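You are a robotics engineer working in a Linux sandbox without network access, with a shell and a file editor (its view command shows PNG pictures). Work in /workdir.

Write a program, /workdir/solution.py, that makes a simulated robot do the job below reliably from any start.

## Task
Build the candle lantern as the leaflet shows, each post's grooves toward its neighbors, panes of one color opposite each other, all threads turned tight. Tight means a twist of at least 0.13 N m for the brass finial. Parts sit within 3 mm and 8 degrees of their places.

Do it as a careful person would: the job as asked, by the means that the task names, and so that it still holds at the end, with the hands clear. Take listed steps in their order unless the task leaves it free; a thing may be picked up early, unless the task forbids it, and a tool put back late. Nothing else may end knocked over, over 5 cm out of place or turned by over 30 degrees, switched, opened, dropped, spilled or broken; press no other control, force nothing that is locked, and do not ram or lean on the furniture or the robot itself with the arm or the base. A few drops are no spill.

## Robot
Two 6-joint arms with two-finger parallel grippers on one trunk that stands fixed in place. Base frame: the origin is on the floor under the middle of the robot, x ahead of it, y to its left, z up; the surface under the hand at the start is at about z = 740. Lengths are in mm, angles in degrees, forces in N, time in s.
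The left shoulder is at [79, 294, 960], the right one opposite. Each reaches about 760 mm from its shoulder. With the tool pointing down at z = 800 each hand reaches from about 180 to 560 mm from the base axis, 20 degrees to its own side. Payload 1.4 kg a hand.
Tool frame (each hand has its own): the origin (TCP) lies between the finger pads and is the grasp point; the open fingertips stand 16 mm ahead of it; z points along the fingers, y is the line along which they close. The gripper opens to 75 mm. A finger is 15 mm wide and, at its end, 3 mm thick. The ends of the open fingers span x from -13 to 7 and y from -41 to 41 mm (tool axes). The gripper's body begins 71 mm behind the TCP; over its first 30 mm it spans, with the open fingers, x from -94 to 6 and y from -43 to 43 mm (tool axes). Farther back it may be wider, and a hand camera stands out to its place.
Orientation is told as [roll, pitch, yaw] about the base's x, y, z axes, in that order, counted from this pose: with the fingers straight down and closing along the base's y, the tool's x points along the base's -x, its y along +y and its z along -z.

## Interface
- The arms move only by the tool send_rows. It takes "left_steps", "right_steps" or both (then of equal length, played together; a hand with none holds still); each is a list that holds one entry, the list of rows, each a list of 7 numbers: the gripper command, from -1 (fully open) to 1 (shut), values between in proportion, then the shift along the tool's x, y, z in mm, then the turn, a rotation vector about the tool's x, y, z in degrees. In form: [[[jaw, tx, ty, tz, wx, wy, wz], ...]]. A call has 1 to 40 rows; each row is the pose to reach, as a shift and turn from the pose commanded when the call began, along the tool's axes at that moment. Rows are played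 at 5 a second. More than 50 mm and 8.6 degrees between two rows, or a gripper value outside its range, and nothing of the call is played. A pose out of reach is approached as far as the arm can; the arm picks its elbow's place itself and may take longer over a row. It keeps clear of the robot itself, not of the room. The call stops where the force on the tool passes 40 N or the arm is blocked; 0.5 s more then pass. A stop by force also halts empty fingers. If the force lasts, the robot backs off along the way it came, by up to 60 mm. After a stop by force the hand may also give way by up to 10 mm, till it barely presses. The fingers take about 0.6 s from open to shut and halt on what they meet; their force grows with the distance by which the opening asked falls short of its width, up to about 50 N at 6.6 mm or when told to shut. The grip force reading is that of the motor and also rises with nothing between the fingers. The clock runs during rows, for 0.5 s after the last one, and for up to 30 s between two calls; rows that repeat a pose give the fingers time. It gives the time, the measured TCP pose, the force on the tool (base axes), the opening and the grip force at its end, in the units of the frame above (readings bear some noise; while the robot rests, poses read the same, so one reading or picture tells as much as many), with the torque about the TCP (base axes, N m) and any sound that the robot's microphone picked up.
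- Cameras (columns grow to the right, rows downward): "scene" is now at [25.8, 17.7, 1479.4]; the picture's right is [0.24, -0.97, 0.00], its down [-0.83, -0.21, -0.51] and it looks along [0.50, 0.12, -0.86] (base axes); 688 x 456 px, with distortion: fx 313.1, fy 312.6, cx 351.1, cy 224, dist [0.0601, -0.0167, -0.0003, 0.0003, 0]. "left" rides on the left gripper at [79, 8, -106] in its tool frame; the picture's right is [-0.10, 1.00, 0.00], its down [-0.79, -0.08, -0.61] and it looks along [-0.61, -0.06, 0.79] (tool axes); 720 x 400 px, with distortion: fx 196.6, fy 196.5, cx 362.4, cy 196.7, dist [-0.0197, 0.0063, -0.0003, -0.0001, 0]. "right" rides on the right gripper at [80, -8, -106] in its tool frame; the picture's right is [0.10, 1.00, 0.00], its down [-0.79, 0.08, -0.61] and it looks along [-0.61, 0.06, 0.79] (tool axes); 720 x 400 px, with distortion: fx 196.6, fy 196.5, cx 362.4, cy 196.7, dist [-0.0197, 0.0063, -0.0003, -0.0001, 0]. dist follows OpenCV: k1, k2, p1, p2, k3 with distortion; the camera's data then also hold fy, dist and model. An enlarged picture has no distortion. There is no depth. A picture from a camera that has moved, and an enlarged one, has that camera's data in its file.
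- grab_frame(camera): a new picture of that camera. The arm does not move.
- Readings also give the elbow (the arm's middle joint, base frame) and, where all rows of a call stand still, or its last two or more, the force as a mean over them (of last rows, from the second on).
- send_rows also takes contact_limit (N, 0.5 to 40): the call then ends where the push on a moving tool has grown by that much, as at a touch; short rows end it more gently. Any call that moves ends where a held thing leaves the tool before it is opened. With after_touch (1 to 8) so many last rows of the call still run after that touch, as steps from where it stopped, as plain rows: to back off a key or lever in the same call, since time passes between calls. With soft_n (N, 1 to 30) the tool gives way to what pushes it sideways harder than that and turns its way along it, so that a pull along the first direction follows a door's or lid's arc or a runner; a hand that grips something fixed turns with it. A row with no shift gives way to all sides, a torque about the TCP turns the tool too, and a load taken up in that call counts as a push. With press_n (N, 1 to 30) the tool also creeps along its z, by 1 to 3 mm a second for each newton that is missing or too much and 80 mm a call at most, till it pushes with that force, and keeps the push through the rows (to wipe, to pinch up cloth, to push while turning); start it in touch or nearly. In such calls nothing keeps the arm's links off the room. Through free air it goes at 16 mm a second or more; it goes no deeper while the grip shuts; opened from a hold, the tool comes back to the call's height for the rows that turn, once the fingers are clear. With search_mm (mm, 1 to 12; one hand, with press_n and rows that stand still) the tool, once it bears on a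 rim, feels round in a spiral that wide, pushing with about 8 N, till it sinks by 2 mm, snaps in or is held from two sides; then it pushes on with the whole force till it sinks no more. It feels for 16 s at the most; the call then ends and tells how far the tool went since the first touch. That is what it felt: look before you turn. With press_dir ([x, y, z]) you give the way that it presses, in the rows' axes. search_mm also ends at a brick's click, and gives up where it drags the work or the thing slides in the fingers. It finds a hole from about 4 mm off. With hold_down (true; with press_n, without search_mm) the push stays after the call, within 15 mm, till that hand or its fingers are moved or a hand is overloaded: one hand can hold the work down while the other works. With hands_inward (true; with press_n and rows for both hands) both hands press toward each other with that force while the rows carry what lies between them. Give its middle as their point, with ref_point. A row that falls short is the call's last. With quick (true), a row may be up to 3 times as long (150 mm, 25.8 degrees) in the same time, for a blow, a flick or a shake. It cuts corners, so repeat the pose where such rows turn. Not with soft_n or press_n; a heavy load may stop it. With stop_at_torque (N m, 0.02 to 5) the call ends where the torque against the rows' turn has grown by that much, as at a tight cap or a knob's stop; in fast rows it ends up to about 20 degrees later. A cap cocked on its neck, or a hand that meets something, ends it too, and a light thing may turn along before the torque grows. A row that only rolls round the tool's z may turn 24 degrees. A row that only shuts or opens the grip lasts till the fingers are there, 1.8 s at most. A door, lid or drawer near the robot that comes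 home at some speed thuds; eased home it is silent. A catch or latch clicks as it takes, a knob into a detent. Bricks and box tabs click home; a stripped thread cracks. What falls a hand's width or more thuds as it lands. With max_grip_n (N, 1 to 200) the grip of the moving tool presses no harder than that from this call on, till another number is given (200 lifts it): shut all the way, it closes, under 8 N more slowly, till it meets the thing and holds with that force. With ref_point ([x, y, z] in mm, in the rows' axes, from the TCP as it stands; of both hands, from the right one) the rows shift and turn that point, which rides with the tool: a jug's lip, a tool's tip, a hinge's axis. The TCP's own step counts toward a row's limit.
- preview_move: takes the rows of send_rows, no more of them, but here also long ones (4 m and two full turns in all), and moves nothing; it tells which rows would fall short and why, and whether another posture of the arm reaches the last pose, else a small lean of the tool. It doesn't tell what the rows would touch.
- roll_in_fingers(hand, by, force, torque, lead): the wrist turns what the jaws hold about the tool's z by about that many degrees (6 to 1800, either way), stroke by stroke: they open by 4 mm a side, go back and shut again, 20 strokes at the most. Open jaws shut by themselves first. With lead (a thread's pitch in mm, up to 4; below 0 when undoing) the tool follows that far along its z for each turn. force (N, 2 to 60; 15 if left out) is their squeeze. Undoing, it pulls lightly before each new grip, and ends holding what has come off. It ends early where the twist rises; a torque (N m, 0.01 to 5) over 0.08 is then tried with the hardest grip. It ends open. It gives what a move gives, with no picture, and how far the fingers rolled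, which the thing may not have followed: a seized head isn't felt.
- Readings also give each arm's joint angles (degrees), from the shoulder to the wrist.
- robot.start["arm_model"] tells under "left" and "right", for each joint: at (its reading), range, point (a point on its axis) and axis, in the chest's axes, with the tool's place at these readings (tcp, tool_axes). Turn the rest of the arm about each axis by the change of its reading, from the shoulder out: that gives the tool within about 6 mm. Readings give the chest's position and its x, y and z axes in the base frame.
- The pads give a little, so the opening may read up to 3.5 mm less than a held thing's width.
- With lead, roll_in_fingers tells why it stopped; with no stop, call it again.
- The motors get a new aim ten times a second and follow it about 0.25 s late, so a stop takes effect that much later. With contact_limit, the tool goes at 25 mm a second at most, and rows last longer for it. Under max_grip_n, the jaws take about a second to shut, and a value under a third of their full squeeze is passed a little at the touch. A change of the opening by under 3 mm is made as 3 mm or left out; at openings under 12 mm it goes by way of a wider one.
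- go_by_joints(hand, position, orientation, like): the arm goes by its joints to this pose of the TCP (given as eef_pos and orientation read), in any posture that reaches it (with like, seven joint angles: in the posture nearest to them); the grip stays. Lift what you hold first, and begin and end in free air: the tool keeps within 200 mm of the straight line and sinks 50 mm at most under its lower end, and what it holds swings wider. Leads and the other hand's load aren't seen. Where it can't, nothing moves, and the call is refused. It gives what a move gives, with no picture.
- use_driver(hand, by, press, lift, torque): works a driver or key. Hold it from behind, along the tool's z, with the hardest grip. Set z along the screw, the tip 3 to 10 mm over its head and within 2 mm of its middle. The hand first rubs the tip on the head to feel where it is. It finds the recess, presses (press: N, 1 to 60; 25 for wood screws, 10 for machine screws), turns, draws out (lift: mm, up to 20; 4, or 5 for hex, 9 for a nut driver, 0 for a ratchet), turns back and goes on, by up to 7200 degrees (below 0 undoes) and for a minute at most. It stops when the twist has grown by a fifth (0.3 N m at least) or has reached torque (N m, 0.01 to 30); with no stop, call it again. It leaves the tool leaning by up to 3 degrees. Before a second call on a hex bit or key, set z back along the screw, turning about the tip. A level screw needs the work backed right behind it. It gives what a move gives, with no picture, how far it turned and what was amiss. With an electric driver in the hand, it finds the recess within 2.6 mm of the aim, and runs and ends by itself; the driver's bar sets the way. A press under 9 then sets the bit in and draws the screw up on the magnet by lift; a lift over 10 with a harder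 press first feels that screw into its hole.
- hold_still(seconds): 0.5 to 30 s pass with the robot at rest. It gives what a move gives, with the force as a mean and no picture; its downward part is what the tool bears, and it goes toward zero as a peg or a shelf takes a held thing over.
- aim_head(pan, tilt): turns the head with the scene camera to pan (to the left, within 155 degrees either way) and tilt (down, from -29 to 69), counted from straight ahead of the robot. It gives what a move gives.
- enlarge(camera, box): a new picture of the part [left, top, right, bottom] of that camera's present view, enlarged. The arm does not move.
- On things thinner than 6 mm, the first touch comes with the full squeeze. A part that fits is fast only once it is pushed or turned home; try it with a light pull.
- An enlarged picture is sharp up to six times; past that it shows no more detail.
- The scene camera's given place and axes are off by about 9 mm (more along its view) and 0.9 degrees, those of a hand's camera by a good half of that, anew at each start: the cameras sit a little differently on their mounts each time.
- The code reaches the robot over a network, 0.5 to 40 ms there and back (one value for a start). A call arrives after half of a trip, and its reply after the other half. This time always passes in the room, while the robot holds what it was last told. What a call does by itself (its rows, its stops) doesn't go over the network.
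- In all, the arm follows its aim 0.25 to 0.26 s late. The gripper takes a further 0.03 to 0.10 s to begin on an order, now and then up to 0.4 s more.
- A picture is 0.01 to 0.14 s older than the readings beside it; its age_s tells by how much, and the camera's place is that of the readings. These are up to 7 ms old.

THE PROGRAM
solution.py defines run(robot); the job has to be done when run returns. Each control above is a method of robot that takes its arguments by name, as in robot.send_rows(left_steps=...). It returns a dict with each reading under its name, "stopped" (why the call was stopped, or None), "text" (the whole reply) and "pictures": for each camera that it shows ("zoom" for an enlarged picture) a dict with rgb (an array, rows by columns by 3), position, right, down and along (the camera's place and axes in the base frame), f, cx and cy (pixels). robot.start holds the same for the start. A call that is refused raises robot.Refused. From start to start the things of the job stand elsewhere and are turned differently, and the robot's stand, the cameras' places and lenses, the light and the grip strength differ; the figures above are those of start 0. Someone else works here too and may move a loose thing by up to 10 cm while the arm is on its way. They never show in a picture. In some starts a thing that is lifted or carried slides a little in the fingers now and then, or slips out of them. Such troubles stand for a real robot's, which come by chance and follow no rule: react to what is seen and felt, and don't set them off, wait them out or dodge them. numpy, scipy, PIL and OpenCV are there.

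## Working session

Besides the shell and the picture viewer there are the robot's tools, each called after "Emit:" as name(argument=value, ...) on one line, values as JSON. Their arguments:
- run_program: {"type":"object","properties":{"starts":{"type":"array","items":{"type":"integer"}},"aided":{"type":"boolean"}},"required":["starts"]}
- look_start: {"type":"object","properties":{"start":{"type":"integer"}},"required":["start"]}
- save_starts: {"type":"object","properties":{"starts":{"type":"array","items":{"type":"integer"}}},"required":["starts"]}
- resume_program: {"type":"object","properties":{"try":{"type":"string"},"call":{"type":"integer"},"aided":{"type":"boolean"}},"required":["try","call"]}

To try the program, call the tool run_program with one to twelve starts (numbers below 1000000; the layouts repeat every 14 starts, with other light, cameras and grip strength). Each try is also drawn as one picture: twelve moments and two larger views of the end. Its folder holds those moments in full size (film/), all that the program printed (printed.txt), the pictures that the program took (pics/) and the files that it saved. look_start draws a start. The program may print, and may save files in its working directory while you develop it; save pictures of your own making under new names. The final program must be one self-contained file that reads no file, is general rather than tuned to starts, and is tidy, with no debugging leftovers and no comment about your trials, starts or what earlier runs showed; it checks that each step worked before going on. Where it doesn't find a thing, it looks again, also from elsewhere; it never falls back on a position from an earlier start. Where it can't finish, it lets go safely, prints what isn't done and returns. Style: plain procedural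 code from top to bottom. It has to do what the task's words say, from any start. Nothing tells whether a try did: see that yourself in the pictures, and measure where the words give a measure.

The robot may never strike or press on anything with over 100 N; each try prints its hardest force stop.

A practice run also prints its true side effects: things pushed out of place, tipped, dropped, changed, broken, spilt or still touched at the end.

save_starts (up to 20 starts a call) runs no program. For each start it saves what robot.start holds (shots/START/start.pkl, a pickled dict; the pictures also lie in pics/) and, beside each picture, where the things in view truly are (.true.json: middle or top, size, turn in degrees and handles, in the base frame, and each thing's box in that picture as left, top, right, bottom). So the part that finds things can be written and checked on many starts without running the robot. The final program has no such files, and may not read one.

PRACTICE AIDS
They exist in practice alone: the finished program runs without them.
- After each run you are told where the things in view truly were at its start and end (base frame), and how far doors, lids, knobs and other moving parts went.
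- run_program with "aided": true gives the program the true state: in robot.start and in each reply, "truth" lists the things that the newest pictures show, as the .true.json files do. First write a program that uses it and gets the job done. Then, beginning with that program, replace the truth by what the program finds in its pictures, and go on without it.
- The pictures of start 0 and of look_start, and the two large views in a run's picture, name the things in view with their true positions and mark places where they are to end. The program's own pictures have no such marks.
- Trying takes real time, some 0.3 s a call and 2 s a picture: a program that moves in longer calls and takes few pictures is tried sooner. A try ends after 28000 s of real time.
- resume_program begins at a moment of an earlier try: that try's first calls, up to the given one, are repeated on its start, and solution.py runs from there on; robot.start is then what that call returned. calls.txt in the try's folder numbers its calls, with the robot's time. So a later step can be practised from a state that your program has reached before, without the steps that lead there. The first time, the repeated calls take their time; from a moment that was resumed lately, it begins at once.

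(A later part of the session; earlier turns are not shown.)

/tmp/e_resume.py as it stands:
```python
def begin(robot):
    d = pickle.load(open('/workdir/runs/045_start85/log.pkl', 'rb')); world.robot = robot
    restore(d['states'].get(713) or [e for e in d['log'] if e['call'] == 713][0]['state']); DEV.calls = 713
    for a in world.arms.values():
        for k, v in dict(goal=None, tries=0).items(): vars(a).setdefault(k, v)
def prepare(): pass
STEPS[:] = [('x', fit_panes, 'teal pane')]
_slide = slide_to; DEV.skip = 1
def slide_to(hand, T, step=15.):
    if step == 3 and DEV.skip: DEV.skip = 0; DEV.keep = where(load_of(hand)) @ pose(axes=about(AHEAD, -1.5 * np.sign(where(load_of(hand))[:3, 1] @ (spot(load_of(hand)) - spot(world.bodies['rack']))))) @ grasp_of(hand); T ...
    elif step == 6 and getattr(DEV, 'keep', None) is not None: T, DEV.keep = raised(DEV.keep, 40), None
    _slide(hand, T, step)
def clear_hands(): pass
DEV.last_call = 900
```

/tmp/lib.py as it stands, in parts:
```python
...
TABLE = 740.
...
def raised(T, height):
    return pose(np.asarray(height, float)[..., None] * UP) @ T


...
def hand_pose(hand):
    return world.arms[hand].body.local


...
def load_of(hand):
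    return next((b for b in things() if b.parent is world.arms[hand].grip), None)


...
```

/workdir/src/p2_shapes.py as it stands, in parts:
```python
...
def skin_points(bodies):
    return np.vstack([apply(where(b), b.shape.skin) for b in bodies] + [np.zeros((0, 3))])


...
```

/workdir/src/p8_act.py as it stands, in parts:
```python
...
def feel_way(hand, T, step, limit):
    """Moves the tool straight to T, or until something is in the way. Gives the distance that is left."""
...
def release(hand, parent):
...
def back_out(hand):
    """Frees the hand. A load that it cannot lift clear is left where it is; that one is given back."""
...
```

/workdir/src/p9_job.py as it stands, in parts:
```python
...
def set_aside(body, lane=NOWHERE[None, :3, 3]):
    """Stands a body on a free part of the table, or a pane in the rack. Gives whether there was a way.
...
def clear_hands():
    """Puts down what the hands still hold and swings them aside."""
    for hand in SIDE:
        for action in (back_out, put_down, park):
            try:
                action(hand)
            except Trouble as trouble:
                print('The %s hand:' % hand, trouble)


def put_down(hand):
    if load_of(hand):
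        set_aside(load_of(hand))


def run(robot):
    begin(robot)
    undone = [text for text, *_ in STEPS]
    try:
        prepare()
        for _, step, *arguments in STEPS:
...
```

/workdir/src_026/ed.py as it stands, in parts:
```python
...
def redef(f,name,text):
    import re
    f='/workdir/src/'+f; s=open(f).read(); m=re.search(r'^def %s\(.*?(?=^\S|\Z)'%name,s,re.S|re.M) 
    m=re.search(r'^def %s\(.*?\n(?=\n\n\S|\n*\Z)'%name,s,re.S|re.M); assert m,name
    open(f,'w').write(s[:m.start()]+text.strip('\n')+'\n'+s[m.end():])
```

```bash
cd /workdir; cat src/p8x_push.py src/p8y_pane.py; cat src/rs.sh; cat src/mk.sh
```

```text
# ---------------------------------------------------------------- pushing parts that cannot be gripped

FINGERTIPS = at_height(rectangle(5.5, 2.8, -.5), 16)
PUSHING = (tool(np.zeros(3), ALL_ROUND[::2, None, None], np.arange(0., 61, 15)[:, None])
           @ pose(axes=about(AHEAD, np.array([0., 20, -20])))).reshape(-1, 4, 4)
SKIM = 1.3


def floor_room(bodies):
    """A map of how far each square mm of the table is from these bodies; negative within them."""
    taken = (relief(bodies) > TABLE).astype(np.uint8)
    return cv2.distanceTransform(1 - taken, cv2.DIST_L2, 3) - cv2.distanceTransform(taken, cv2.DIST_L2, 3)


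def awkwardness(points):
    """A cost for places on the table that are hard to reach, or near its edge."""
    beyond = np.maximum(np.abs(distance_to_arms(points) - 380) - 130, 0) + np.maximum(250 - points[..., 0], 0)
    return beyond / 40 + np.maximum(45 - room_on_table(points), 0) / 5


def plan_push(body, points):
    """The best hand and its poses for leading the shut fingertips through these points; None if there is no way."""
    tips = apply(PUSHING, FINGERTIPS)
    lowest = tips[..., 2:] < tips[..., 2:].min(1, keepdims=True) + .5
    paths = pose(points - ((tips * lowest).sum(1) / lowest.sum(1))[:, None]) @ PUSHING[:, None]
    hover, best = max(top_of(host_of(body)) - points[0, 2], 20) + 30, None
    whole = np.concatenate([raised(paths[:, :1], hover * np.array([1, .6, .3, 0])), paths[:, :0:-2], raised(paths[:, -1:], hover * np.array([.5, 1]))], 1)
    for hand in SIDE:
        mover, before, after = hand_bulk(hand, 0), surroundings(hand, [], []), surroundings(hand, [body], [])
        costs = strain(hand, whole) + (180 - lean_of(PUSHING)) / 30
        for g in np.argsort(costs)[:60]:
            if costs[g] >= (best.cost if best else np.inf):
                break
            joints = joints_for(hand, raised(whole[g], 3))
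            gap = min(clearance(hand, joints[:4], mover, before, 10).min(), clearance(hand, joints[4:], mover, after, 10).min())
            if gap > 2 and costs[g] + (10 - gap) / 5 < (best.cost if best else np.inf):
                best = Record(hand=hand, path=paths[g], hover=hover, on_table=points[0, 2] < TABLE + 3, cost=costs[g] + (10 - gap) / 5)
    return best


def touch_down(hand, body, T):
    """Lowers the fingertips from above until they touch the table, which they should in the pose T. Gives the error."""
    slide_to(hand, raised(T, 35))
    if feel_way(hand, raised(T, 8), 5, 6) > 3 or feel_way(hand, raised(T, -6), 1.5, 3) > 9.5:
        raise Trouble('something is in the way of the fingers at the %s' % body.name, body)
    return hand_pose(hand)[2, 3] - T[2, 3]


def push(body, plan, move):
    """Pushes a part with the shut fingertips, by which it should make this move, and looks where it has got to."""
    hand, planned = plan.hand, middle_of(body.kind, where(body))
    park(OTHER[hand])
    set_jaws(hand, 0, max_grip_n=20)
    travel(hand, joints_for(hand, raised(plan.path[0], plan.hover)))
    look(hand, body)
    path = pose(middle_of(body.kind, where(body)) - planned) @ plan.path
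    if plan.on_table:
        path = raised(path, touch_down(hand, body, raised(path[0], -SKIM)))
    else:
        reach_down(hand, body, path[0], plan.hover)
    stopped = play(hand, joints_for(hand, np.concatenate([path[:1]] + [between(a, b, 5) for a, b in zip(path, path[1:])])), contact_limit=8)
    slide_to(hand, pose(3 * unit((path[-2] - path[-1])[:3, 3])) @ aim_of(hand))
    slide_to(hand, raised(aim_of(hand), plan.hover), 10)
    body.local = move @ body.local
    if lies_flat(body) and not stopped:
        with suppress(Trouble):
            return look(hand, body)
    lose(body)
    if not inspect(body, body.last):
        raise Trouble('the %s is not where it was pushed' % body.name)


def nudge(body):
    """Pushes a part straight out into the open, off whatever it lies on. Gives whether there was a way."""
    others, options = standing_but([body]), []
    heights, room = relief(others), floor_room(others)
    skin, middle, steps = skin_points([body]), middle_of(body.kind, where(body)), np.arange(0., 160, 5)
    for way in about(UP, ALL_ROUND) @ AHEAD:
        moved = skin + steps[:, None, None] * way
        clashes = (moved[..., 2] < on_map(heights, moved) - 4).sum(1)
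        costs = steps / 120 + awkwardness(middle + steps[:, None] * way) + (40 - np.clip(on_map(room, moved).min(1), -25, 40)) / 12
        costs += 100 * (np.maximum.accumulate(clashes) > clashes[0] + 2) + 100 * (steps < 25)
        rolling = body.fallen * (body.kind in ROUND) * (1 - abs(where(body)[:3, 2] @ way))
        distance, across = steps[costs.argmin()], np.cross(UP, way)
        for aside in np.linspace(-.7, .7, 5) * np.abs((skin - middle) @ across).max():
            strip = skin[np.abs((skin - middle) @ across - aside) < 5]
            if costs.min() < 100 and len(strip):
                points = middle + aside * across + way * (((strip - middle) @ way).min() + np.linspace(-13, distance - 4, 9)[:, None])
                points[:, 2] = max(on_map(heights, points).max() + SKIM, strip[:, 2].min() - 4)
                if points[0, 2] < strip[:, 2].max() - 3:
                    options.append((costs.min() + abs(aside) / 25 + rolling + world.random.uniform(), points, pose(distance * way)))
    for _, points, move in sorted(options, key=lambda option: option[0])[:40]:
        plan = plan_push(body, points)
        if plan:
            push(body, plan, move)
            return True
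    return False


# ---------------------------------------------------------------- raising a pane that lies flat
# Such a pane is too wide for the fingers. It is pushed to a side of the lantern and tipped up against that.
# Points on the table are complex numbers here, and so are turns.

WALLS = np.concatenate([QUARTERS @ pose((x, 70, 0)) for x in (-30, 0, 30)])
PANE_RIM = line_points(rim(rectangle(44.5, PANE_HEIGHT / 2), 0), 14)[0] @ (1, 1j, 0)
PANE_RIM = np.append(PANE_RIM, rectangle(44.5, PANE_HEIGHT / 2) @ (1, 1j))


def edge_pushes():
    """How a pane shifts and turns, step by step, when it is pushed at points of its edge, and the way of the fingertips."""
    points = np.append(np.linspace(-34, 34, 5) - .5j * PANE_HEIGHT, np.linspace(-49j, 49j, 5) - 44.5)
    points, inward = np.append(points, -points).repeat(3)[:, None], np.repeat([1j, 1, -1j, -1], 15)[:, None]
    ways = inward * np.exp(1j * np.radians(np.tile((-12, 0, 12), 20)))[:, None]
    rates, steps = (points.conj() * ways).imag / np.abs(PANE_RIM).max() ** 2, np.arange(12., 109, 12)
    shifts, turns = np.cumsum(12 * ways * np.exp(1j * rates * (steps - 6)), 1), np.exp(1j * rates * steps)
    return Record(shifts=shifts, turns=turns, tips=np.hstack([points - 13 * inward, points - 4 * inward, shifts + turns * (points - 4 * inward)]))


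EDGE_PUSHES = edge_pushes()


def as_points(numbers, height=0.):
    return np.stack([numbers.real, numbers.imag, np.full(np.shape(numbers), TABLE + height)], -1)


def as_numbers(T):
    """The middle of a pane that lies in the pose T, and the direction of its width."""
    return middle_of(PANES[0], T) @ (1, 1j, 0), T[:3, 2] @ (-1j, 1, 0)


def tipping(wall, axes, angles, press):
    """Poses of the shut hand, turned as axes, that tip a pane up against a wall. They aim too near the wall by press."""
    tips, angles = FINGERTIPS @ axes.T, np.radians(angles)
    tip = tips[(tips @ (LEFT + UP)).argmin()]
    height, reach = tip[2] - tips[:, 2].min() + .8, PANE_HEIGHT - 1 - 2.5 * np.sin(angles)
    points = np.column_stack([0 * angles, reach * np.cos(angles) + (5 - height) * np.sin(angles) - press,
                              reach * np.sin(angles) + height * np.cos(angles)])
    return wall @ pose(points - tip, axes)


def tipping_plans(ignore):
    """For each place at the lantern where a pane can be tipped up, the best hand and how that is turned."""
    turns = [(about(AHEAD, -14) @ tool(np.zeros(3), yaw + aside, tilt)[:3, :3], abs(aside) / 40 + tilt / 40)
             for yaw in (0, 180) for aside in (0, 25, -25) for tilt in (0, 15, 30, 45)]
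    plans, room = {}, floor_room(standing_but(ignore))
    for hand in SIDE:
        mover, around = hand_bulk(hand, 0), surroundings(hand, ignore, [])
        for k, wall in enumerate(where(world.bodies['base']) @ WALLS):
            middle, turn = as_numbers(wall @ pose((0, PANE_HEIGHT / 2 + 12, 0)) @ FLAT)
            if on_map(room, as_points(middle + turn * PANE_RIM)).min() < 2 or room_on_table(as_points(middle + 75j * turn)) < 3:
                continue
            for axes, cost in turns:
                path = tipping(wall, axes, np.linspace(0, 90, 7), 0)
                path = np.concatenate([raised(pose(28 * wall[:3, 1]) @ path[0], np.array([50, 3])), path[1:], raised(path[-1:], 40)])
                cost += strain(hand, path)
                if cost < (plans[k].cost if k in plans else np.inf):
                    gap = clearance(hand, joints_for(hand, path), mover, around, 12).min()
                    cost += (12 - gap) ** 2 / 100 if gap > 1 else np.inf
                    if cost < (plans[k].cost if k in plans else np.inf):
                        plans[k] = Record(hand=hand, axes=axes, wall=WALLS[k], middle=middle, turn=turn, cost=cost)
    return list(plans.values())


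def misfit(plan, middle, turn):
    """How far a pane lies from where it can be tipped up, along the wall, across it and in its turn; up to 1 will do."""
    shift = (middle - plan.middle) / plan.turn
    return np.abs([shift.real / 18, shift.imag / 13, np.degrees(np.angle((turn / plan.turn) ** 2)) / 2 / 10])


def push_routes(pane, plans):
    """Searches for a few pushes in a row that bring a pane to a wall. Gives the first ones of such routes, best first."""
    room, (middle, turn) = floor_room(standing_but([pane])), as_numbers(where(pane))
    margin = min(on_map(room, as_points(middle + turn * PANE_RIM)).min(), 6)
    shape, totals = EDGE_PUSHES.shifts.shape, np.full(EDGE_PUSHES.shifts.size, np.inf)

    def onward(states):
        middles, turns, costs, firsts = states.T[..., None, None]
        tips = as_points(middles + turns * EDGE_PUSHES.tips)
        middles, turns = middles + turns * EDGE_PUSHES.shifts, turns * EDGE_PUSHES.turns
        gaps = on_map(room, as_points(middles[..., None] + turns[..., None] * PANE_RIM)).min(-1)
        cramped = np.maximum(14 - on_map(room, tips), 0) + 100 * (room_on_table(tips) < 3) * (np.arange(shape[1] + 2) == 0)
        steps = .06 + np.maximum(margin - gaps, 0) / 2 + awkwardness(as_points(middles)) / 6 + cramped[..., 2:] / 8
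        costs = costs + 1 + cramped[..., :1] / 2 + np.cumsum(steps + 100 * (np.abs(np.angle(EDGE_PUSHES.turns)) > .8), -1)
        firsts = np.where(firsts.real < 0, np.arange(totals.size).reshape(shape), firsts)
        states = np.stack([middles, turns, costs, firsts], -1).reshape(-1, 4)
        return states[states[:, 2].real < 25]

    states = np.array([(middle, turn, 0, -1)])
    for _ in range(6):
        states = piecewise(onward, states, 40)
        middles, turns, costs, firsts = *states.T[:2], states[:, 2].real, states[:, 3].real.astype(int)
        hopes = np.full(len(states), np.inf)
        for plan in plans:
            miss = misfit(plan, middles, turns)
            np.minimum.at(totals, firsts, np.where(miss.max(0) < .7, costs + plan.cost + miss.mean(0), np.inf))
            hopes = np.minimum(hopes, costs + plan.cost + length(miss.T) / 4)
        order = np.argsort(hopes)[:20000]
        cells = np.round([middles.real / 16, middles.imag / 16, np.angle(turns ** 2) * 3]).T[order]
        states = states[order[np.sort(np.unique(cells, axis=0, return_index=True)[1])[:400]]]
        if np.isfinite(totals).sum() > 20:
            break
    return [np.unravel_index(k, shape) for k in np.argsort(totals)[:min(np.isfinite(totals).sum(), 25)]]


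def push_toward_wall(pane, plans):
    """Gives whether there was a way."""
    middle, turn = as_numbers(where(pane))
    for kind, step in push_routes(pane, plans):
        plan = plan_push(pane, as_points(middle + turn * EDGE_PUSHES.tips[kind, :step + 3], SKIM))
        if plan:
            end = upright(as_points(middle + turn * EDGE_PUSHES.shifts[kind, step]), np.degrees(np.angle(EDGE_PUSHES.turns[kind, step])))
            push(pane, plan, end @ pose(-as_points(middle)))
            return True
    return False


def tip_up(pane, plan):
    """Pushes the far end of a pane with a fingertip: first against the wall, then up until the pane stands."""
    hand, base = plan.hand, world.bodies['base']

    def wall():
        T = where(base) @ plan.wall
        return T @ pose((middle_of(pane.kind, inverse(T) @ where(pane))[0], 0, 0))

    def behind():
        return tipping(wall(), plan.axes, [0], PANE_HEIGHT / 2 - middle_of(pane.kind, inverse(wall()) @ where(pane))[1] - 10)[0]

    def follow(poses):
        if play(hand, joints_for(hand, raised(poses, height)), 25):
            raise Trouble('the %s cannot be tipped up' % pane.name, pane)

    park(OTHER[hand])
    set_jaws(hand, 0, max_grip_n=20)
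    travel(hand, joints_for(hand, raised(behind(), 50)))
    look(hand, base)
    look(hand, pane)
    height = touch_down(hand, pane, behind()) + 1.2
    angles = np.concatenate([[0, 0, .5, 1.5], np.arange(3, 71, 2.5)])
    arc = tipping(wall(), plan.axes, angles, 13 - angles / 12)
    follow(np.concatenate([behind()[None], between(behind(), arc[0], 3), arc]))
    pane.local = wall() @ pose((0, 2.5, 0), about(AHEAD, -15))
    look(hand, base)
    follow(tipping(wall(), plan.axes, np.arange(78, 90.1, 1), 0))
    slide_to(hand, raised(aim_of(hand), 45), 3)
    pane.local = wall() @ pose((0, 3, 0))
    lose(pane)
    if not inspect(pane, pane.last) or lean_of(where(pane)) > 80:
        raise Trouble('the %s did not stand up' % pane.name)


def raise_pane(pane):
    """Takes the next step toward standing a flat pane up: clears its way, pushes it or tips it. Gives whether there was one."""
    light = [b for b in things(*ROUND, 'frame') if found(b) and b.parent is None]
    plans, (middle, turn) = tipping_plans([pane] + light), as_numbers(where(pane))
    if not plans:
        return False
    nearest = min(plans, key=lambda plan: plan.cost + abs(plan.middle - middle) / 100)
    lane = as_points(np.append(np.linspace(middle, nearest.middle, 12), nearest.middle + 30j * nearest.turn))
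    if any(length(footprint(b, where(b))[:, None, :2] - lane[:, :2]).min() < 75 and set_aside(b, lane) for b in light):
        return True
    plans = tipping_plans([pane])
    ready = [plan for plan in plans if misfit(plan, middle, turn).max() < 1]
    if ready:
        tip_up(pane, min(ready, key=lambda plan: plan.cost))
    return bool(ready or plans and push_toward_wall(pane, plans))


# rs.sh run start call [exp.py] : build a solution.py that resumes from a logged state
cat > /tmp/e_resume.py <<P
def begin(robot):
    d = pickle.load(open('/workdir/runs/$(printf %03d $1)_start$2/log.pkl', 'rb')); world.robot = robot
    restore(d['states'].get($3) or [e for e in d['log'] if e['call'] == $3][0]['state']); DEV.calls = $3
    for a in world.arms.values():
        for k, v in dict(goal=None, tries=0).items(): vars(a).setdefault(k, v)
def prepare(): pass
P
[ -n "$4" ] && cat $4 >> /tmp/e_resume.py
sh mk.sh /tmp/e_resume.py
cd /workdir/src; cat p[0-9]*.py x_dev.py $1 > ../solution.py; python3 -m py_compile ../solution.py
```

```bash
cd /workdir; cat src/p6z_hunt.py
```

```text
# ---------------------------------------------------------------- finding things again, also parts that have fallen

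# By how much a part may lean when it rests on something level.
RESTING = {'cup': (0, 90, 180), 'candle': (0, 90, 180), 'frame': (0,), 'post': (0, 90, 90, 90), 'finial': (0, 90, 118),
           **dict.fromkeys(PANES, (90,))}
SIGHTS = all_round(160)
PLAIN_EDGE = .3
LIKELY, SURE = .3, .65
FLAT = pose((0, -PANE_HEIGHT / 2, 2.5), about(AHEAD, -90))


@lru_cache
def aspects(kind):
    """Points inside a shape and on it, and for each direction in SIGHTS its visible edges and how large it looks."""
    form, views = SHAPES[kind], []
    faces, corners = stack_faces(form.faces), np.vstack(form.solids)
    for sight in SIGHTS:
        eye = form.middle + 400 * sight
        points, ways = outline(form, eye, 1 + form.radius // 30)
        weights = unhidden(faces @ pose(eye), points - eye) * length(np.cross(ways, sight))
        picks = np.searchsorted(weights.cumsum(), weights.sum() * (np.arange(70) + .5) / 70)
        views.append((points[picks], ways[picks], weights.sum(), ConvexHull(corners @ np.linalg.svd([sight])[2][1:].T).volume))
    points, ways, extent, area = map(np.array, zip(*views))
    inner = world.random.uniform(form.box.min(0), form.box.max(0), (1000, 3))
    inner = inner[((faces[..., :3] @ inner.T + faces[..., 3:]).max(1) < -.8).any(0)]
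    return Record(points=points, ways=ways, extent=extent / extent.mean(), area=area / area.mean(), inner=inner[:50],
                  outer=np.vstack([thin(corners, 32), thin(form.skin, 50)]))


def clues(picture, colour):
    """What a picture shows that the known things do not explain: patches of a colour, and edges, coarse and fine."""
    faces, colours = solids_in(picture)
    cells = picture.size * 170 // picture.size[0]
    pixels = (np.stack(np.meshgrid(*map(np.arange, cells)), -1).reshape(-1, 2) + .5) * picture.size / cells
    seen = table_depth(picture, pixels)
    shares = piecewise(lambda part: entering(faces, part), seen, 1500)
    bare = np.where(room_on_table(apply(where(picture.camera), seen)) > 0, 'table', 'grey')
    behind = np.where(shares.min(1) < 1, colours[shares.argmin(1)], bare)

    def spread_out(values):
        return cv2.resize(values.reshape(cells[::-1]).astype(np.float32), picture.size, interpolation=cv2.INTER_NEAREST)

    paint = colour_map(picture, colour) - sum(spread_out(behind == c) * colour_map(picture, c) for c in COLOURS if c in behind)
    paint *= 1 - cv2.dilate(spread_out((behind == 'grey') | (behind == colour)), np.ones((5, 5)))
    known = np.zeros((8, *picture.size[::-1]), np.uint8)
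    for body in standing():
        points, normals = edges_in(picture, body, faces, 2)
        x, y = project(picture, points).astype(int).T
        for turn in (-1, 0, 1):
            known[(np.round(bearing(normals) / 22.5).astype(int) + turn) % 8, y, x] = 255
    edges = {}
    for blur in (10, 3):
        near = np.array([cv2.dilate(layer, np.ones((blur + 5,) * 2)) > 0 for layer in known]) | (spread_out(behind == 'grey') > 0)
        edges[blur] = np.where(near, np.minimum(edge_map(picture, blur), int(255 * PLAIN_EDGE)), edge_map(picture, blur))
    picture.maps.clear()
    return Record(picture=picture, back=inverse(where(picture.camera)), paint=paint, edges=edges,
                  depth=spread_out(seen[:, 2] * np.minimum(shares.min(1), 1)))


def evidence(clue, kind, T, blur):
    """How much a picture speaks for a part in each of these poses; what is hidden counts neither for nor against."""
    picture, look, C = clue.picture, aspects(kind), clue.back @ T
    view = ((inverse(C)[:, :3, 3] - SHAPES[kind].middle) @ SIGHTS.T).argmax(1)

    def shows(seen):
        return inside(picture, seen, 0) & (seen[..., 2] < lookup(picture, clue.depth, seen) + 6)

    inner, seen = apply(C, look.inner), apply(C, look.points[view])
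    layer = sector(picture, seen, apply(C, look.points[view] + look.ways[view]))
    edge = (lookup(picture, clue.edges[blur], seen, layer) / 255 - PLAIN_EDGE) * shows(seen)
    paint = lookup(picture, clue.paint, inner) * shows(inner)
    return paint.mean(-1) * look.area[view] + 1.5 * edge.mean(-1) * look.extent[view]


def relief(bodies):
    """A map of the table: for each square mm, the height of those of the bodies that stand there."""
    heights = np.full((1400, 1000), TABLE, np.float32)
    for solid in sorted((apply(where(b), s) for b in bodies for s in b.shape.solids), key=lambda s: s[:, 2].max()):
        cv2.fillConvexPoly(heights, cv2.convexHull((solid[:, :2] + (0, 700)).astype(np.int32)), solid[:, 2].max())
    return heights


def on_map(values, points):
    return values[np.clip(points[..., 1] + 700, 0, 1399).astype(int), np.clip(points[..., 0], 0, 999).astype(int)]


def supports():
    """The relief of all that a part may rest on."""
    return cv2.erode(relief(standing()), np.ones((5, 5)))


def gap_under(kind, T, heights):
    """How far a part in these poses could sink; below zero it lies too deep."""
    points = apply(T, aspects(kind).outer)
    return (points[..., 2] - on_map(heights, points)).min(-1)


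def berths(kind):
    """Where a part of this kind can sit in something: pairs of that thing and the pose in it."""
    places = [('base', SEATS[kind])] + [('holder', PEG_SEATS)] * (kind == 'post') + [('rack', SLOT_SEATS)] * (kind in PANES)
    return [(world.bodies[name], seat) for name, seats in places for seat in seats if found(world.bodies[name])]


def about_middle(kind, axes):
    return pose(SHAPES[kind].middle, axes) @ pose(-SHAPES[kind].middle)


def middle_of(kind, T):
    return apply(T, [SHAPES[kind].middle])[..., 0, :]


def random_poses(kind, places):
    """Poses of a part with its middle at these places: half of them as on something level, half of them leaning."""
    count, random = len(places), world.random
    spin = about(UP, random.choice((0, 90, 180, 270), count) * (kind == 'post'))
    axes = about(UP, random.uniform(0, 360, count)) @ about(AHEAD, random.choice(RESTING[kind], count)) @ spin
    lean = about(AHEAD, random.choice((0, 0, 25, 90), count) * random.uniform(0, 1, count))
    return pose(places, about(UP, random.uniform(0, 360, count)) @ lean @ axes) @ pose(-SHAPES[kind].middle)


def likeliest(pictures, body, places, seeds, count):
    """The poses of a lost part that explain the pictures best, and their scores: random guesses, bred for some rounds."""
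    kind, heights, found_clues = body.kind, supports(), [clues(picture, body.shape.colour) for picture in pictures]
    turns = [*QUARTERS, *upright(BASE_TOP * UP - POCKET_FLOOR * UP, ALL_ROUND)] if kind == 'post' else QUARTERS
    seeds = np.array([where(parent) @ seat @ turn for parent, seat in berths(kind) for turn in turns] + list(seeds))
    near = max(body.shape.radius / 4, 12)

    def lowered(T):
        return piecewise(lambda part: raised(part, -gap_under(kind, part, heights)), T, 2000)

    def score(T, blur):
        seated = cKDTree(middle_of(kind, seeds)).query(middle_of(kind, T))[0] < 5
        unlikely = np.minimum(np.abs(gap_under(kind, T, heights)) / (20 if len(pictures) == 1 else 80), .15 if len(pictures) > 1 else 1)
        return np.mean([evidence(clue, kind, T, blur) for clue in found_clues], 0) - unlikely * ~seated

    def fittest(T, scores, groups, each):
        """The best few of each of the best groups of like poses."""
        marks, chosen = np.hstack([middle_of(kind, T), T[:, :3, 2] * near]), []
        left = np.argsort(-scores)
        while len(left) and len(chosen) < groups:
            like = length(marks[left] - marks[left[0]]) < near
            chosen.append(left[like][:each])
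            left = left[~like]
        return np.concatenate(chosen)

    T = np.concatenate([seeds, lowered(random_poses(kind, places[room_on_table(places) > -10]))])
    for step, groups, blur in ((1, 120, 10), (.7, 60, 10), (.5, 30, 10), (.35, 20, 10), (.25, 12, 3), (.15, 10, 3), (.1, 8, 3), (.06, 8, 3)):
        T = T[fittest(T, piecewise(lambda part: score(part, blur), T, 2000), groups, 3)]
        parents = T[world.random.integers(len(T), size=3000)]
        sixes = world.random.normal(0, step, (3000, 6)) * np.repeat((7, 14), 3) * (world.random.uniform(size=(3000, 6)) < .6)
        middles = middle_of(kind, parents)
        children = pose(middles) @ from_six(sixes) @ pose(-middles) @ parents
        T = np.concatenate([T, children[:1500], lowered(children[1500:])])
    scores = piecewise(lambda part: score(part, 3), T, 2000)
    best = fittest(T, scores, count, 1)
    return Record(poses=T[best], scores=scores[best], score=lambda pose_: score(pose_[None], 3)[0])


def wick_shows(pictures, T):
    """How clearly the pictures show a wick on a candle in the pose T."""
    total = 0
    for picture in pictures:
        seen = apply(inverse(where(picture.camera)) @ T, np.arange(70., 76)[:, None] * UP)
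        if inside(picture, seen, 9).all() and unhidden(blockers(picture), seen).all():
            across = np.arange(-4, 4.1, .25)[:, None, None] * unit(np.cross(seen[-1] - seen[0], seen[0]))
            light = np.log(lookup(picture, picture.smooth, seen + across).mean((1, 2)) + 8)
            left, right = light[:-14] - light[7:-7], light[14:] - light[7:-7]
            total += np.sqrt(np.maximum(left * right, 0).max()) - .05
    return total


def lies_flat(body):
    return body.kind in PANES and abs(where(body)[2, 1]) > .9993 and middle_of(body.kind, where(body))[2] < TABLE + 5.5


def settle_in(body):
    """Notes how a part that was found lies: in a seat, upright on the table, or fallen."""
    if body.kind not in ROUND and lean_of(body.local) > 90:
        body.local = body.local @ FLIPS[body.kind]
    for parent, seat in berths(body.kind):
        miss = inverse(where(parent) @ seat) @ body.local
        if lean_of(miss) < 6 and length(miss[:2, 3]) < 4 and abs(miss[2, 3]) < 8:
            attach(body, parent)
            return
    body.fallen = lean_of(body.local) > 7 or abs(body.local[2, 3] - TABLE) > 4 or body.kind in PANES
    if not body.fallen:
        body.local = upright((*middle_of(body.kind, body.local)[:2], TABLE), yaw_of(body.local))
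    elif lies_flat(body):
        body.local = upright((*middle_of(body.kind, body.local)[:2], TABLE), bearing(body.local[:3, 2]) - 90) @ FLAT
    elif body.kind in ROUND:
        body.local = body.local @ upright(yaw=bearing(body.local[2, :2]))


FLIPS = {kind: about_middle(kind, about(unit(AHEAD + LEFT * (kind == 'post')), 180)) for kind in RESTING}


def free_hands():
    return [hand for hand, arm in world.arms.items() if arm.calibrated and not load_of(hand)]


def inspect(body, T, least=LIKELY):
    """Looks from three sides at a place where a lost part may lie, about in the pose T. Gives whether it is there."""
    middle, body.local = middle_of(body.kind, T), T
    points = apply(T, aspects(body.kind).inner[:12])
    for hand in sorted(free_hands(), key=lambda h: length(middle - shoulder(h))):
        watch(hand, points, unit(np.array([.2, -SIDE[hand], -1])), ignore=[body])
    body.local = NOWHERE
    hands = [hand for hand in free_hands() if in_view(hand, hand_pose(hand), points).mean() > .5]
    pictures = [snap(camera, middle + all_round(14) * (body.shape.radius + 30), 0) for camera in hands + ['scene']]
    return recognise(pictures, body, T, least)


def recognise(pictures, body, T, least):
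    """Fits a lost part to close pictures of the place round the pose T. Gives whether it is there."""
    places = middle_of(body.kind, T) + world.random.normal(0, 8 + body.shape.radius / 6, (25000, 3))
    guesses, fits = likeliest(pictures, body, places, [T], 4), []
    alike = QUARTERS if body.kind == 'post' else [pose(), FLIPS[body.kind]] if body.kind in ROUND else [pose()]
    for guess in guesses.poses[guesses.scores > guesses.scores[0] - .25]:
        for turn in alike:
            body.local = guess @ turn
            result = fit(pictures, [body], {body.name: np.repeat((3, 4), 3)}, (4, 3, 2, 1.5))
            fits.append(Record(pose=body.local, share=result.overall, score=guesses.score(body.local)))
    best = max(fits, key=lambda f: f.score + f.share)
    body.local = best.pose
    if body.kind == 'candle':
        body.local = max(best.pose, best.pose @ FLIPS['candle'], key=lambda T: wick_shows(pictures, T))
    if best.score > least and best.share > .35:
        settle_in(body)
    else:
        body.local = NOWHERE
        body.hints.append(best)
    return found(body)


def find_lost(picture, lost):
    """Looks for lost things all over a picture, and inspects the places where parts may lie."""
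    leads = []
    for body in [b for b in lost if not found(b)]:
        if body.kind not in RESTING:
            find(picture, body)
            continue
        places = world.random.uniform(WORK_AREA.min(0), WORK_AREA.max(0), (150000, 3))
        if body.last is not None:
            places[:60000] = middle_of(body.kind, body.last) + world.random.normal(0, 80, (60000, 3))
        places[:, 2], reach = TABLE, 660 + body.shape.radius / 2
        places = places[inside(picture, apply(inverse(where(picture.camera)), places), -40) & (distance_to_arms(places) < reach)]
        guesses = likeliest([picture], body, places[:90000], [], 8)
        leads += [(score, body, T) for score, T in zip(guesses.scores, guesses.poses) if score > LIKELY and distance_to_arms(middle_of(body.kind, T)) < reach]
    tried = []
    for _, body, T in sorted(leads, key=lambda lead: -lead[0]):
        place = middle_of(body.kind, T)
        before = [p for kind, p in tried if kind == body.kind]
        if not found(body) and len(before) < 4 and all(length(place - p) > 30 for p in before):
            tried.append((body.kind, place))
            inspect(body, T, SURE)


def seek_from_above(lost):
    """Looks for things with the hand cameras, first where the scene camera cannot see."""
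    points = WORK_AREA[(distance_to_arms(WORK_AREA) < 720) & (room_on_table(WORK_AREA) > 10)] + 12 * UP
    points = points[floor_points().query(points[:, :2])[0] > 12]
    hidden = ~in_sight(spot(world.bodies['scene']), points, surroundings('left', postures=[]))
    points = np.vstack([thin(points[hidden], 110), thin(points, 90)])
    weights = np.where(np.arange(len(points)) < min(hidden.sum(), 110), 1, .15)
    for body in [b for b in lost if b.last is not None]:
        weights *= 1 + 4 * (length(points[:, :2] - body.last[:2, 3]) < 130)
    for _ in range(8 if free_hands() else 0):
        if all(map(found, lost)):
            break
        park_both()
        views = {hand: best_view(hand, points, weights) for hand in free_hands()}
        hand = max(views, key=lambda h: views[h][1] @ weights)
        joints, shown = views[hand]
        weights[shown] *= .05
        if shown.any() and try_travel(hand, joints, 35):
            settle(hand)
            find_lost(mosaic(hand, np.vstack([points[shown] + offset for offset in prism(rectangle(30, 30), -12, 60)])), lost)


def resurvey(suspect=None):
    """With both arms aside, checks that the things are where the model has them, and seeks those that are not."""
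    park_both()
    rest()
    for root in [b for b in standing() if b.parent is None]:
        shown = in_sight(spot(world.bodies['scene']), thin(skin_points([root]), 60), surroundings('left', family(root)))
        if root.fallen or ((root.kind not in ROUND or shown.mean() > .5) and not confirm('scene', root)):
            lose(root)
    if suspect and suspect.kind in RESTING and any(suspect is b for b in standing()):
        lose(suspect)
    lost = [b for b in things() if b.parent is None and not found(b)]
    lost.sort(key=lambda b: b.kind in RESTING)
    if lost:
        find_lost(overview(), lost)
    for body in lost:
        if not found(body) and body.kind in RESTING and body.last is not None:
            inspect(body, raised(body.last, -max(gap_under(body.kind, body.last, supports()), 0)), SURE)
    if not all(map(found, lost)):
        seek_from_above(lost)
    for body in lost:
        if not found(body) and body.hints:
            inspect(body, max(body.hints, key=lambda hint: hint.score).pose)
    park_both()
```

```bash
cd /workdir/src; python3 - <<'E'
from ed import *
redef('p9_job.py','put_down','''def put_down(hand):
    """Sets a load aside or, failing that, lowers it until it rests on something and lets go."""
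    if load_of(hand):
        with suppress(Trouble):
            set_aside(load_of(hand))
    if load_of(hand):
        feel_way(hand, raised(hand_pose(hand), TABLE - skin_points([load_of(hand)])[:, 2].min()), 3, 4)
        release(hand, None)
        back_out(hand)
''')
E
grep -n "persist\|carry" ../runs/048_start103/trace.txt | head -20; cat ed.py; cat tr.sh last.sh
```

```text
14:  89  108s persist stand_base 
15:  89  108s carry frame right tilt 10 cost 5.6 to [ 534.  -440.   740.     0.     0.   -87.3] real 154
24: 108  139s carry base left tilt 30 cost 0.4 to [310. -20. 740.  -0.  -0. -90.] real 179
34: 129  176s persist fit_parts 
35: 129  176s carry cup left tilt 25 cost 2.6 to [   0.    0.   16.   -0.   -0. -150.] real 211
53: 172  227s persist fit_parts 
54: 172  227s carry candle left tilt 30 cost 0.5 to [   0.    0.   19.   -0.   -0. -165.] real 276
73: 222  287s persist fit_posts 
74: 222  287s carry post 2 right tilt 30 cost 0.9 to [-50. -50.  15.   0.   0.   0.] real 353
80:    persist(step, *arguments)
84:  File "solution.py", line 3064, in persist
85:    try: _persist(step, *a)
87:  File "solution.py", line 2875, in persist
88:    if not (finish_carrying() or tidy_up() or step(*arguments)):
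94:    carry(body, goal, plan)
98:  File "solution.py", line 3073, in carry
99:    _carry(*a)
101:  File "solution.py", line 2195, in carry
def sub(f,a,b):
    f='/workdir/src/'+f; s=open(f).read(); assert a in s,(f,a); open(f,'w').write(s.replace(a,b,1))
def redef(f,name,text):
    import re
    f='/workdir/src/'+f; s=open(f).read(); m=re.search(r'^def %s\(.*?(?=^\S|\Z)'%name,s,re.S|re.M) 
    m=re.search(r'^def %s\(.*?\n(?=\n\n\S|\n*\Z)'%name,s,re.S|re.M); assert m,name
    open(f,'w').write(s[:m.start()]+text.strip('\n')+'\n'+s[m.end():])
# tr.sh run start... : short trace
r=$1; shift
for s in "$@"; do echo "== $s"; grep -E "DROP|TROUBLE|  push|  tip_up|  nudge|recognise|carry [a-z]+ ?[a-z0-9]* ?[0-9]? (left|right)|END|GAVE|seek|ASTRAY|CRASH|STOP [^i]*(force|blocked)" /workdir/runs/${r}_start$s/trace.txt | grep -v "carry TROUBLE\|travel TROUBLE.*slipped\|take TROUBLE.*not where\|KeyError" | python3 -c "
import sys,re
last=None
for l in sys.stdin:
    l=re.sub(r' +',' ',l.rstrip()); l=re.sub(r'\.0\b','',l); l=re.sub(r'(\d)\.\d*(?=[ \]])',r'\1',l) if 'carry' in l else l; l=re.sub(r' real \d+$','',l)
    k=re.sub(r'[\d.]+','',l.split('TRUE')[0])+l.split('TRUE')[-1][:30]*('TRUE' in l)
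    if k!=last: print(l[:150])
    last=k
"; done
cd /workdir/runs; grep -vE "feel_way|^ *[0-9]+ +[0-9]+s travel|  watch|likeliest|STOP in row.*touch" $(ls -d 0*|tail -1)/trace.txt | sed 's/  */ /g; s/\.0\b//g' | cut -c1-${1:-190}
```

```bash
cd /workdir; cat src/p7_plan.py; grep -n "def skin_points" -A4 src/p*.py
```

```text
# ---------------------------------------------------------------- planning a grip

def pinches(points, yaws, tilts, low):
    """Poses of the tool in a body's frame that pinch it at these points, with the fingertips no lower than low."""
    grasps = []
    for point in points:
        for tilt in tilts:
            slant = np.radians(abs(tilt))
            depth = np.clip(16 - (point[2] - low - 5.5 * np.sin(slant)) / np.cos(slant), 3, 14)
            grasps.append(tool(point, np.asarray(yaws, float), tilt) @ pose((0, 0, -depth)))
    return np.concatenate(grasps)


def four_ways(grasps):
    return np.concatenate([upright(yaw=yaw) @ grasps for yaw in range(0, 360, 90)])


def handling(grasps, width, opening, force, tilt):
    return Record(grasps=grasps, width=width, opening=opening, force=force, tilt=tilt)


ALL_ROUND = np.arange(0, 360, 15.)
HANDLING = {
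    'base': handling(four_ways(pinches([(ROD_PITCH, ROD_PITCH, 118)], (135, -45), range(-20, 50, 10), 0)), 4.5, 30, 200, 15),
    'rack': handling(pinches([(x, y, 21) for x in (-46, 0, 46) for y in SLOTS], (0, 180), (*range(-10, 55, 10), 55), 11), 24, 38, 200, 30),
    'cup': handling(pinches([(0, 0, 13)], ALL_ROUND, range(0, 55, 5), 6.5), 49.6, 64, 20, 20),
    'candle': handling(pinches([(0, 0, 54)], ALL_ROUND, range(0, 65, 10), 0), 40, 56, 20, 20),
    'post': handling(pinches([(0, 0, POST_HEIGHT - 13)], (0, 90, 180, 270), range(-15, 70, 5), 0), 20, 34, 35, 20),
    'frame': handling(four_ways(pinches([(x, 54, 7) for x in (-15, 0, 15)], (0, 180), range(-10, 55, 10), 2), ), 32, 48, 45, 10),
    'finial': handling(pinches([(0, 0, 7.5)], ALL_ROUND, range(0, 55, 5), 2), 21.4, 38, 20, 15),
}
for kind in PANES:
    HANDLING[kind] = handling(pinches([(x, 0, PANE_HEIGHT - 12) for x in (-18, 0, 18)], (0, 180), range(-30, 65, 5), 0), 5, 24, 35, 15)


def grips_all_round(points, yaws, tilts):
    """Poses of the tool in a body's frame that pinch it at these points, with the ends of the fingers or deeper."""
    return np.concatenate([tool(point, yaw, np.asarray(tilts, float)) @ pose((0, 0, -depth))
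                           for point in points for yaw in yaws for depth in (8, 12)])


def righting(grasps, twins, leans):
    """How a fallen part may be gripped, which turns of it look alike, and at which leans it may be set down."""
    return Record(grasps=grasps, twins=np.array(twins), leans=np.array(leans, float))


ANY_TURN = upright(yaw=ALL_ROUND)
RIGHTING = {
    'cup': righting(grips_all_round([(0, 0, 8), (0, 0, 11)], [0], range(-180, 180, 5)), ANY_TURN, (20, 40, 90)),
    'candle': righting(grips_all_round([(0, 0, z) for z in (20, 34, 52)], [0], range(-180, 180, 10)), ANY_TURN, (12, 90)),
    'finial': righting(grips_all_round([(0, 0, 6), (0, 0, 8.5)], [0], range(-180, 180, 5)), ANY_TURN, (15, 30, 90)),
    'post': righting(grips_all_round([(0, 0, z) for z in (70, 90, 110)], range(0, 360, 90), range(-100, 101, 10)), [pose(), FLIPS['post']], (90,)),
    'frame': righting(grips_all_round([(x, 54, 5) for x in (-20, 0, 20)], (0, 180), range(-60, 61, 10)), [*QUARTERS, *QUARTERS @ FLIPS['frame']], (20,)),
}
for kind in PANES:
    RIGHTING[kind] = righting(pinches([(x, 0, PANE_HEIGHT - z) for z in (12, 4) for x in range(-32, 33, 16)], (0, 180), range(-60, 71, 10), 0),
                              [pose(), FLIPS[kind]], ())
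ENTRY = {'cup': BASE_TOP - RECESS_FLOOR, 'candle': 18 - CUP_FLOOR, 'post': ROD_TOP - POCKET_FLOOR, 'finial': 4.5,
         'frame': ROD_TOP - POCKET_FLOOR - POST_HEIGHT, **dict.fromkeys(PANES, PANE_HEIGHT)}


def targets(parent, poses, entry=0., costs=0., direct=False):
    """Poses in a parent, one of which a body is to take.

    It has to be lowered the last entry mm. Direct: it is not carried there, but lifted by entry and moved straight.
    """
    poses = np.asarray(poses)
    return Record(parent=parent, poses=poses.reshape(-1, 4, 4), entry=entry, costs=(np.zeros(poses.shape[:-2]) + costs).ravel(), direct=direct)


def in_room(parent, local):
    return local if parent is None else where(parent) @ local


def holder_of(body):
    return next((hand for hand in SIDE if load_of(hand) is body), None)


def grasp_of(hand):
    return inverse(where(load_of(hand))) @ hand_pose(hand)


def host_of(body):
    """What a body sits in, or the base if it has fallen on that."""
    base = world.bodies['base']
    on_base = body.fallen and np.abs(middle_of(body.kind, inverse(where(base)) @ where(body))[:2]).max() < 70
    return base if on_base else body.parent


def top_of(parent):
    return corners_of(family(lineage(parent)[-1]))[:, 2].max() if parent else TABLE


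def hover_height(body, T, parent):
    """How far over the grasp T the open hand is clear of a body and of what it stands in."""
    own = 20 if body.fallen else body.shape.box[:, 2].max() - HANDLING[body.kind].grasps[:, 2, 3].min()
    return np.maximum(top_of(parent) - T[..., 2, 3], own) + 30


def approach_height(body, T, grasp, parent):
    """How far over its place T a carried body, and the open hand after it, are clear of all that belongs to the parent."""
    return np.maximum(top_of(parent) - T[..., 2, 3] + 14, hover_height(body, T @ grasp, parent))


def lift_height(body):
    """How far a body has to rise until it is free."""
    own, others = skin_points([body]), skin_points(standing_but(family(body)))
    near = others[cKDTree(own[:, :2]).query(others[:, :2], distance_upper_bound=9)[0] < 9]
    return max(near[:, 2].max(initial=0) - own[:, 2].min() + 12, 36)


def withdrawn(T, distance):
    """The tool moved back from T as nearly upward as the fingers allow, which is square to the line on which they close."""
    slope = T[..., 2, 1:2]
    return pose(np.asarray(distance, float)[..., None] * unit(UP - slope * T[..., :3, 1] - slope ** 2 * T[..., :3, 2])) @ T


def column(T, height):
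    """Poses on the tool's way from T back by this distance."""
    return withdrawn(T[..., None, :, :], np.asarray(height, float)[..., None] * np.array([0, .1, .25, .45, .7, 1]))


def strain(hand, paths):
    """A cost for paths that come near the arm's limits, infinite beyond them."""
    least = slack(hand, joints_for(hand, paths)).min(-1)
    return np.where(least > 4, (np.maximum(24 - least, 0) / 12) ** 2, np.inf)


def over_table(mover, T):
    return (T[..., 2, :3] @ mover.corners.T).min(-1) + T[..., 2, 3] > TABLE + 1


def choose(body, goal):
    """The best hand, grasp and target for a body; None if there is no way.

    A fallen part that is hard to get at may be taken with the fingers barely open, or askew.
    """
    if lies_flat(body):
        return None
    how = HANDLING[body.kind]
    plan = best_grip(body, goal, how.opening, 0)
    if body.fallen and not holder_of(body):
        plan = plan or best_grip(body, goal, how.width + 9, 0)
        for skew in (1, 1.5, 2):
            plan = plan or best_grip(body, goal, how.opening, skew)
    return plan


def best_grip(body, goal, opening, skew):
    held, how, start = holder_of(body), HANDLING[body.kind], where(body)
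    ends, best = in_room(goal.parent, goal.poses), None
    twins, grasps = pose()[None], grasp_of(held)[None] if held else how.grasps
    if body.fallen and not held:
        twins, grasps = RIGHTING[body.kind].twins, RIGHTING[body.kind].grasps
    skews = from_six(world.random.uniform(-skew, skew, (len(twins), len(grasps), 6)) * (0, 2, 0, 12, 0, 15))
    picks, lift = start @ twins[:, None] @ grasps @ skews, 0 if goal.direct else lift_height(body)
    hovers = hover_height(body, picks, None if held else host_of(body))

    def drop_paths(grasp, ends):
        if not goal.direct:
            return column(ends @ grasp, approach_height(body, ends, grasp, goal.parent))
        ways = start @ from_six(to_six(inverse(start) @ ends)[:, None] * np.linspace(0, 1, 7)[:, None])
        return np.concatenate([column(ends @ grasp, hover_height(body, ends @ grasp, goal.parent)), raised(ways, goal.entry) @ grasp], 1)

    for hand in [held] if held else SIDE:
        mover, known = hand_bulk(hand, opening), {}
        before, after = surroundings(hand, [], []), surroundings(hand, family(body), [])

        def tightness(path, around):
            key = (path[[0, -1]].round(2) + 0.).tobytes()
            if key not in known:
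                gap = clearance(hand, joints_for(hand, path), mover, around, 12).min()
                known[key] = (12 - gap) ** 2 / 40 if gap > 1 else np.inf
            return known[key]

        pick_costs = np.abs(180 - lean_of(picks) - how.tilt) / 40 + (body.kind in PANES) * np.maximum(grasps[:, 2, 3] - 110, 0) / 8
        if not held:
            free, skin = over_table(mover, picks), thin(hand_shape(SIDE[hand], round(opening)).skin, 150)
            free[free] = piecewise(lambda T: before.tree.query(apply(T, skin), distance_upper_bound=3)[0].min(-1), picks[free], 500) > 2
            paths = np.concatenate([column(picks[free], hovers[free]), raised(picks[free], np.maximum(hovers[free], lift))[:, None]], 1)
            pick_costs[free] += strain(hand, paths)
            pick_costs[~free] = np.inf
        drop_costs = np.full((len(grasps), len(ends)), np.inf)
        for g in np.flatnonzero(np.isfinite(pick_costs).any(0)):
            free = over_table(mover, ends @ grasps[g])
            if free.any():
                drop_costs[g, free] = strain(hand, drop_paths(grasps[g], ends[free])) + goal.costs[free]
        least = pick_costs + drop_costs.min(1, initial=np.inf)
        for t, g in zip(*np.unravel_index(np.argsort(least, axis=None), least.shape)):
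            if least[t, g] >= (best.cost if best else np.inf) or len(known) > 1500:
                break
            pick_cost = pick_costs[t, g] + (0 if held else tightness(column(picks[t, g], hovers[t, g]), before))
            for k in np.argsort(drop_costs[g])[:60 if held else 16]:
                limit = best.cost if best else np.inf
                if pick_cost + drop_costs[g, k] >= limit:
                    break
                cost = pick_cost + drop_costs[g, k] + tightness(drop_paths(grasps[g], ends[[k]])[0], after)
                if cost < limit:
                    best = Record(hand=hand, twin=twins[t], grasp=grasps[g], skew=skews[t, g], opening=opening,
                                  target=goal.poses[k], cost=cost)
    return best


src/p2_shapes.py:239:def skin_points(bodies):
src/p2_shapes.py-240-    return np.vstack([apply(where(b), b.shape.skin) for b in bodies] + [np.zeros((0, 3))])
src/p2_shapes.py-241-
src/p2_shapes.py-242-
src/p2_shapes.py-243-def standing_but(ignore):
```

```bash
cd /workdir/src; (cat e_drop.py; echo "DEV.last_call = 300; DROP.most = 0") > /tmp/e_t.py; sh rs.sh 48 103 222 /tmp/e_t.py
```

```text
(no output)
```

Emit:
resume_program(try="048_start103", call=222)

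```text
start 103: the program ran to its end; ended at 390 s after 79 calls; force stops 0; side effects: lantern post is still touched; picture: runs/049_start103/film.png
truly, at the start (base frame, mm): lantern base middle [539.0, 126.0, 820.0], turned -104.0 degrees; grooved post middle [578.0, -19.0, 814.0], turned -120.0 degrees; grooved post middle [553.0, -62.0, 814.0], turned -120.0 degrees; grooved post middle [527.0, -105.0, 814.0], turned -120.0 degrees; grooved post middle [502.0, -149.0, 814.0], turned -120.0 degrees; candle cup middle [452.0, 261.0, 749.0], turned 74.0 degrees; pillar candle middle [291.0, 350.0, 774.0], turned 137.0 degrees; pink pane middle [409.0, 468.0, 808.0], turned -115.0 degrees; teal pane middle [490.0, 431.0, 808.0], turned -115.0 degrees; pink pane middle [454.0, 447.0, 808.0], turned -115.0 degrees; teal pane middle [536.0, 410.0, 808.0], turned -115.0 degrees; top frame middle [364.0, -27.0, 745.0], turned 3.0 degrees; brass finial middle [400.0, 184.0, 752.0], turned 15.0 degrees; brass finial middle [309.0, 89.0, 752.0], turned 23.0 degrees; brass finial middle [349.0, -143.0, 752.0], turned 25.0 degrees; brass finial middle [475.0, -306.0, 752.0], turned 155.0 degrees
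truly, at the end (base frame, mm): lantern base middle [311.0, -30.0, 820.0], turned -89.0 degrees; grooved post middle [578.0, -19.0, 814.0], turned -120.0 degrees; grooved post middle [553.0, -62.0, 814.0], turned -120.0 degrees; grooved post middle [259.0, 19.0, 818.0], turned -89.0 degrees; grooved post middle [262.0, -82.0, 965.0], turned 1.0 degrees; candle cup middle [312.0, -29.0, 765.0], turned -15.0 degrees; pillar candle middle [311.0, -30.0, 794.0], turned 33.0 degrees; pink pane middle [409.0, 468.0, 808.0], turned -115.0 degrees; teal pane middle [490.0, 431.0, 808.0], turned -115.0 degrees; pink pane middle [454.0, 447.0, 808.0], turned -115.0 degrees; teal pane middle [536.0, 410.0, 808.0], turned -115.0 degrees; top frame middle [535.0, -449.0, 745.0], turned 2.0 degrees; brass finial middle [400.0, 184.0, 752.0], turned 15.0 degrees; brass finial middle [309.0, 89.0, 752.0], turned 23.0 degrees; brass finial middle [349.0, -143.0, 752.0], turned 25.0 degrees; brass finial middle [475.0, -306.0, 752.0], turned 155.0 degrees
CRASH KeyError('enough')
```

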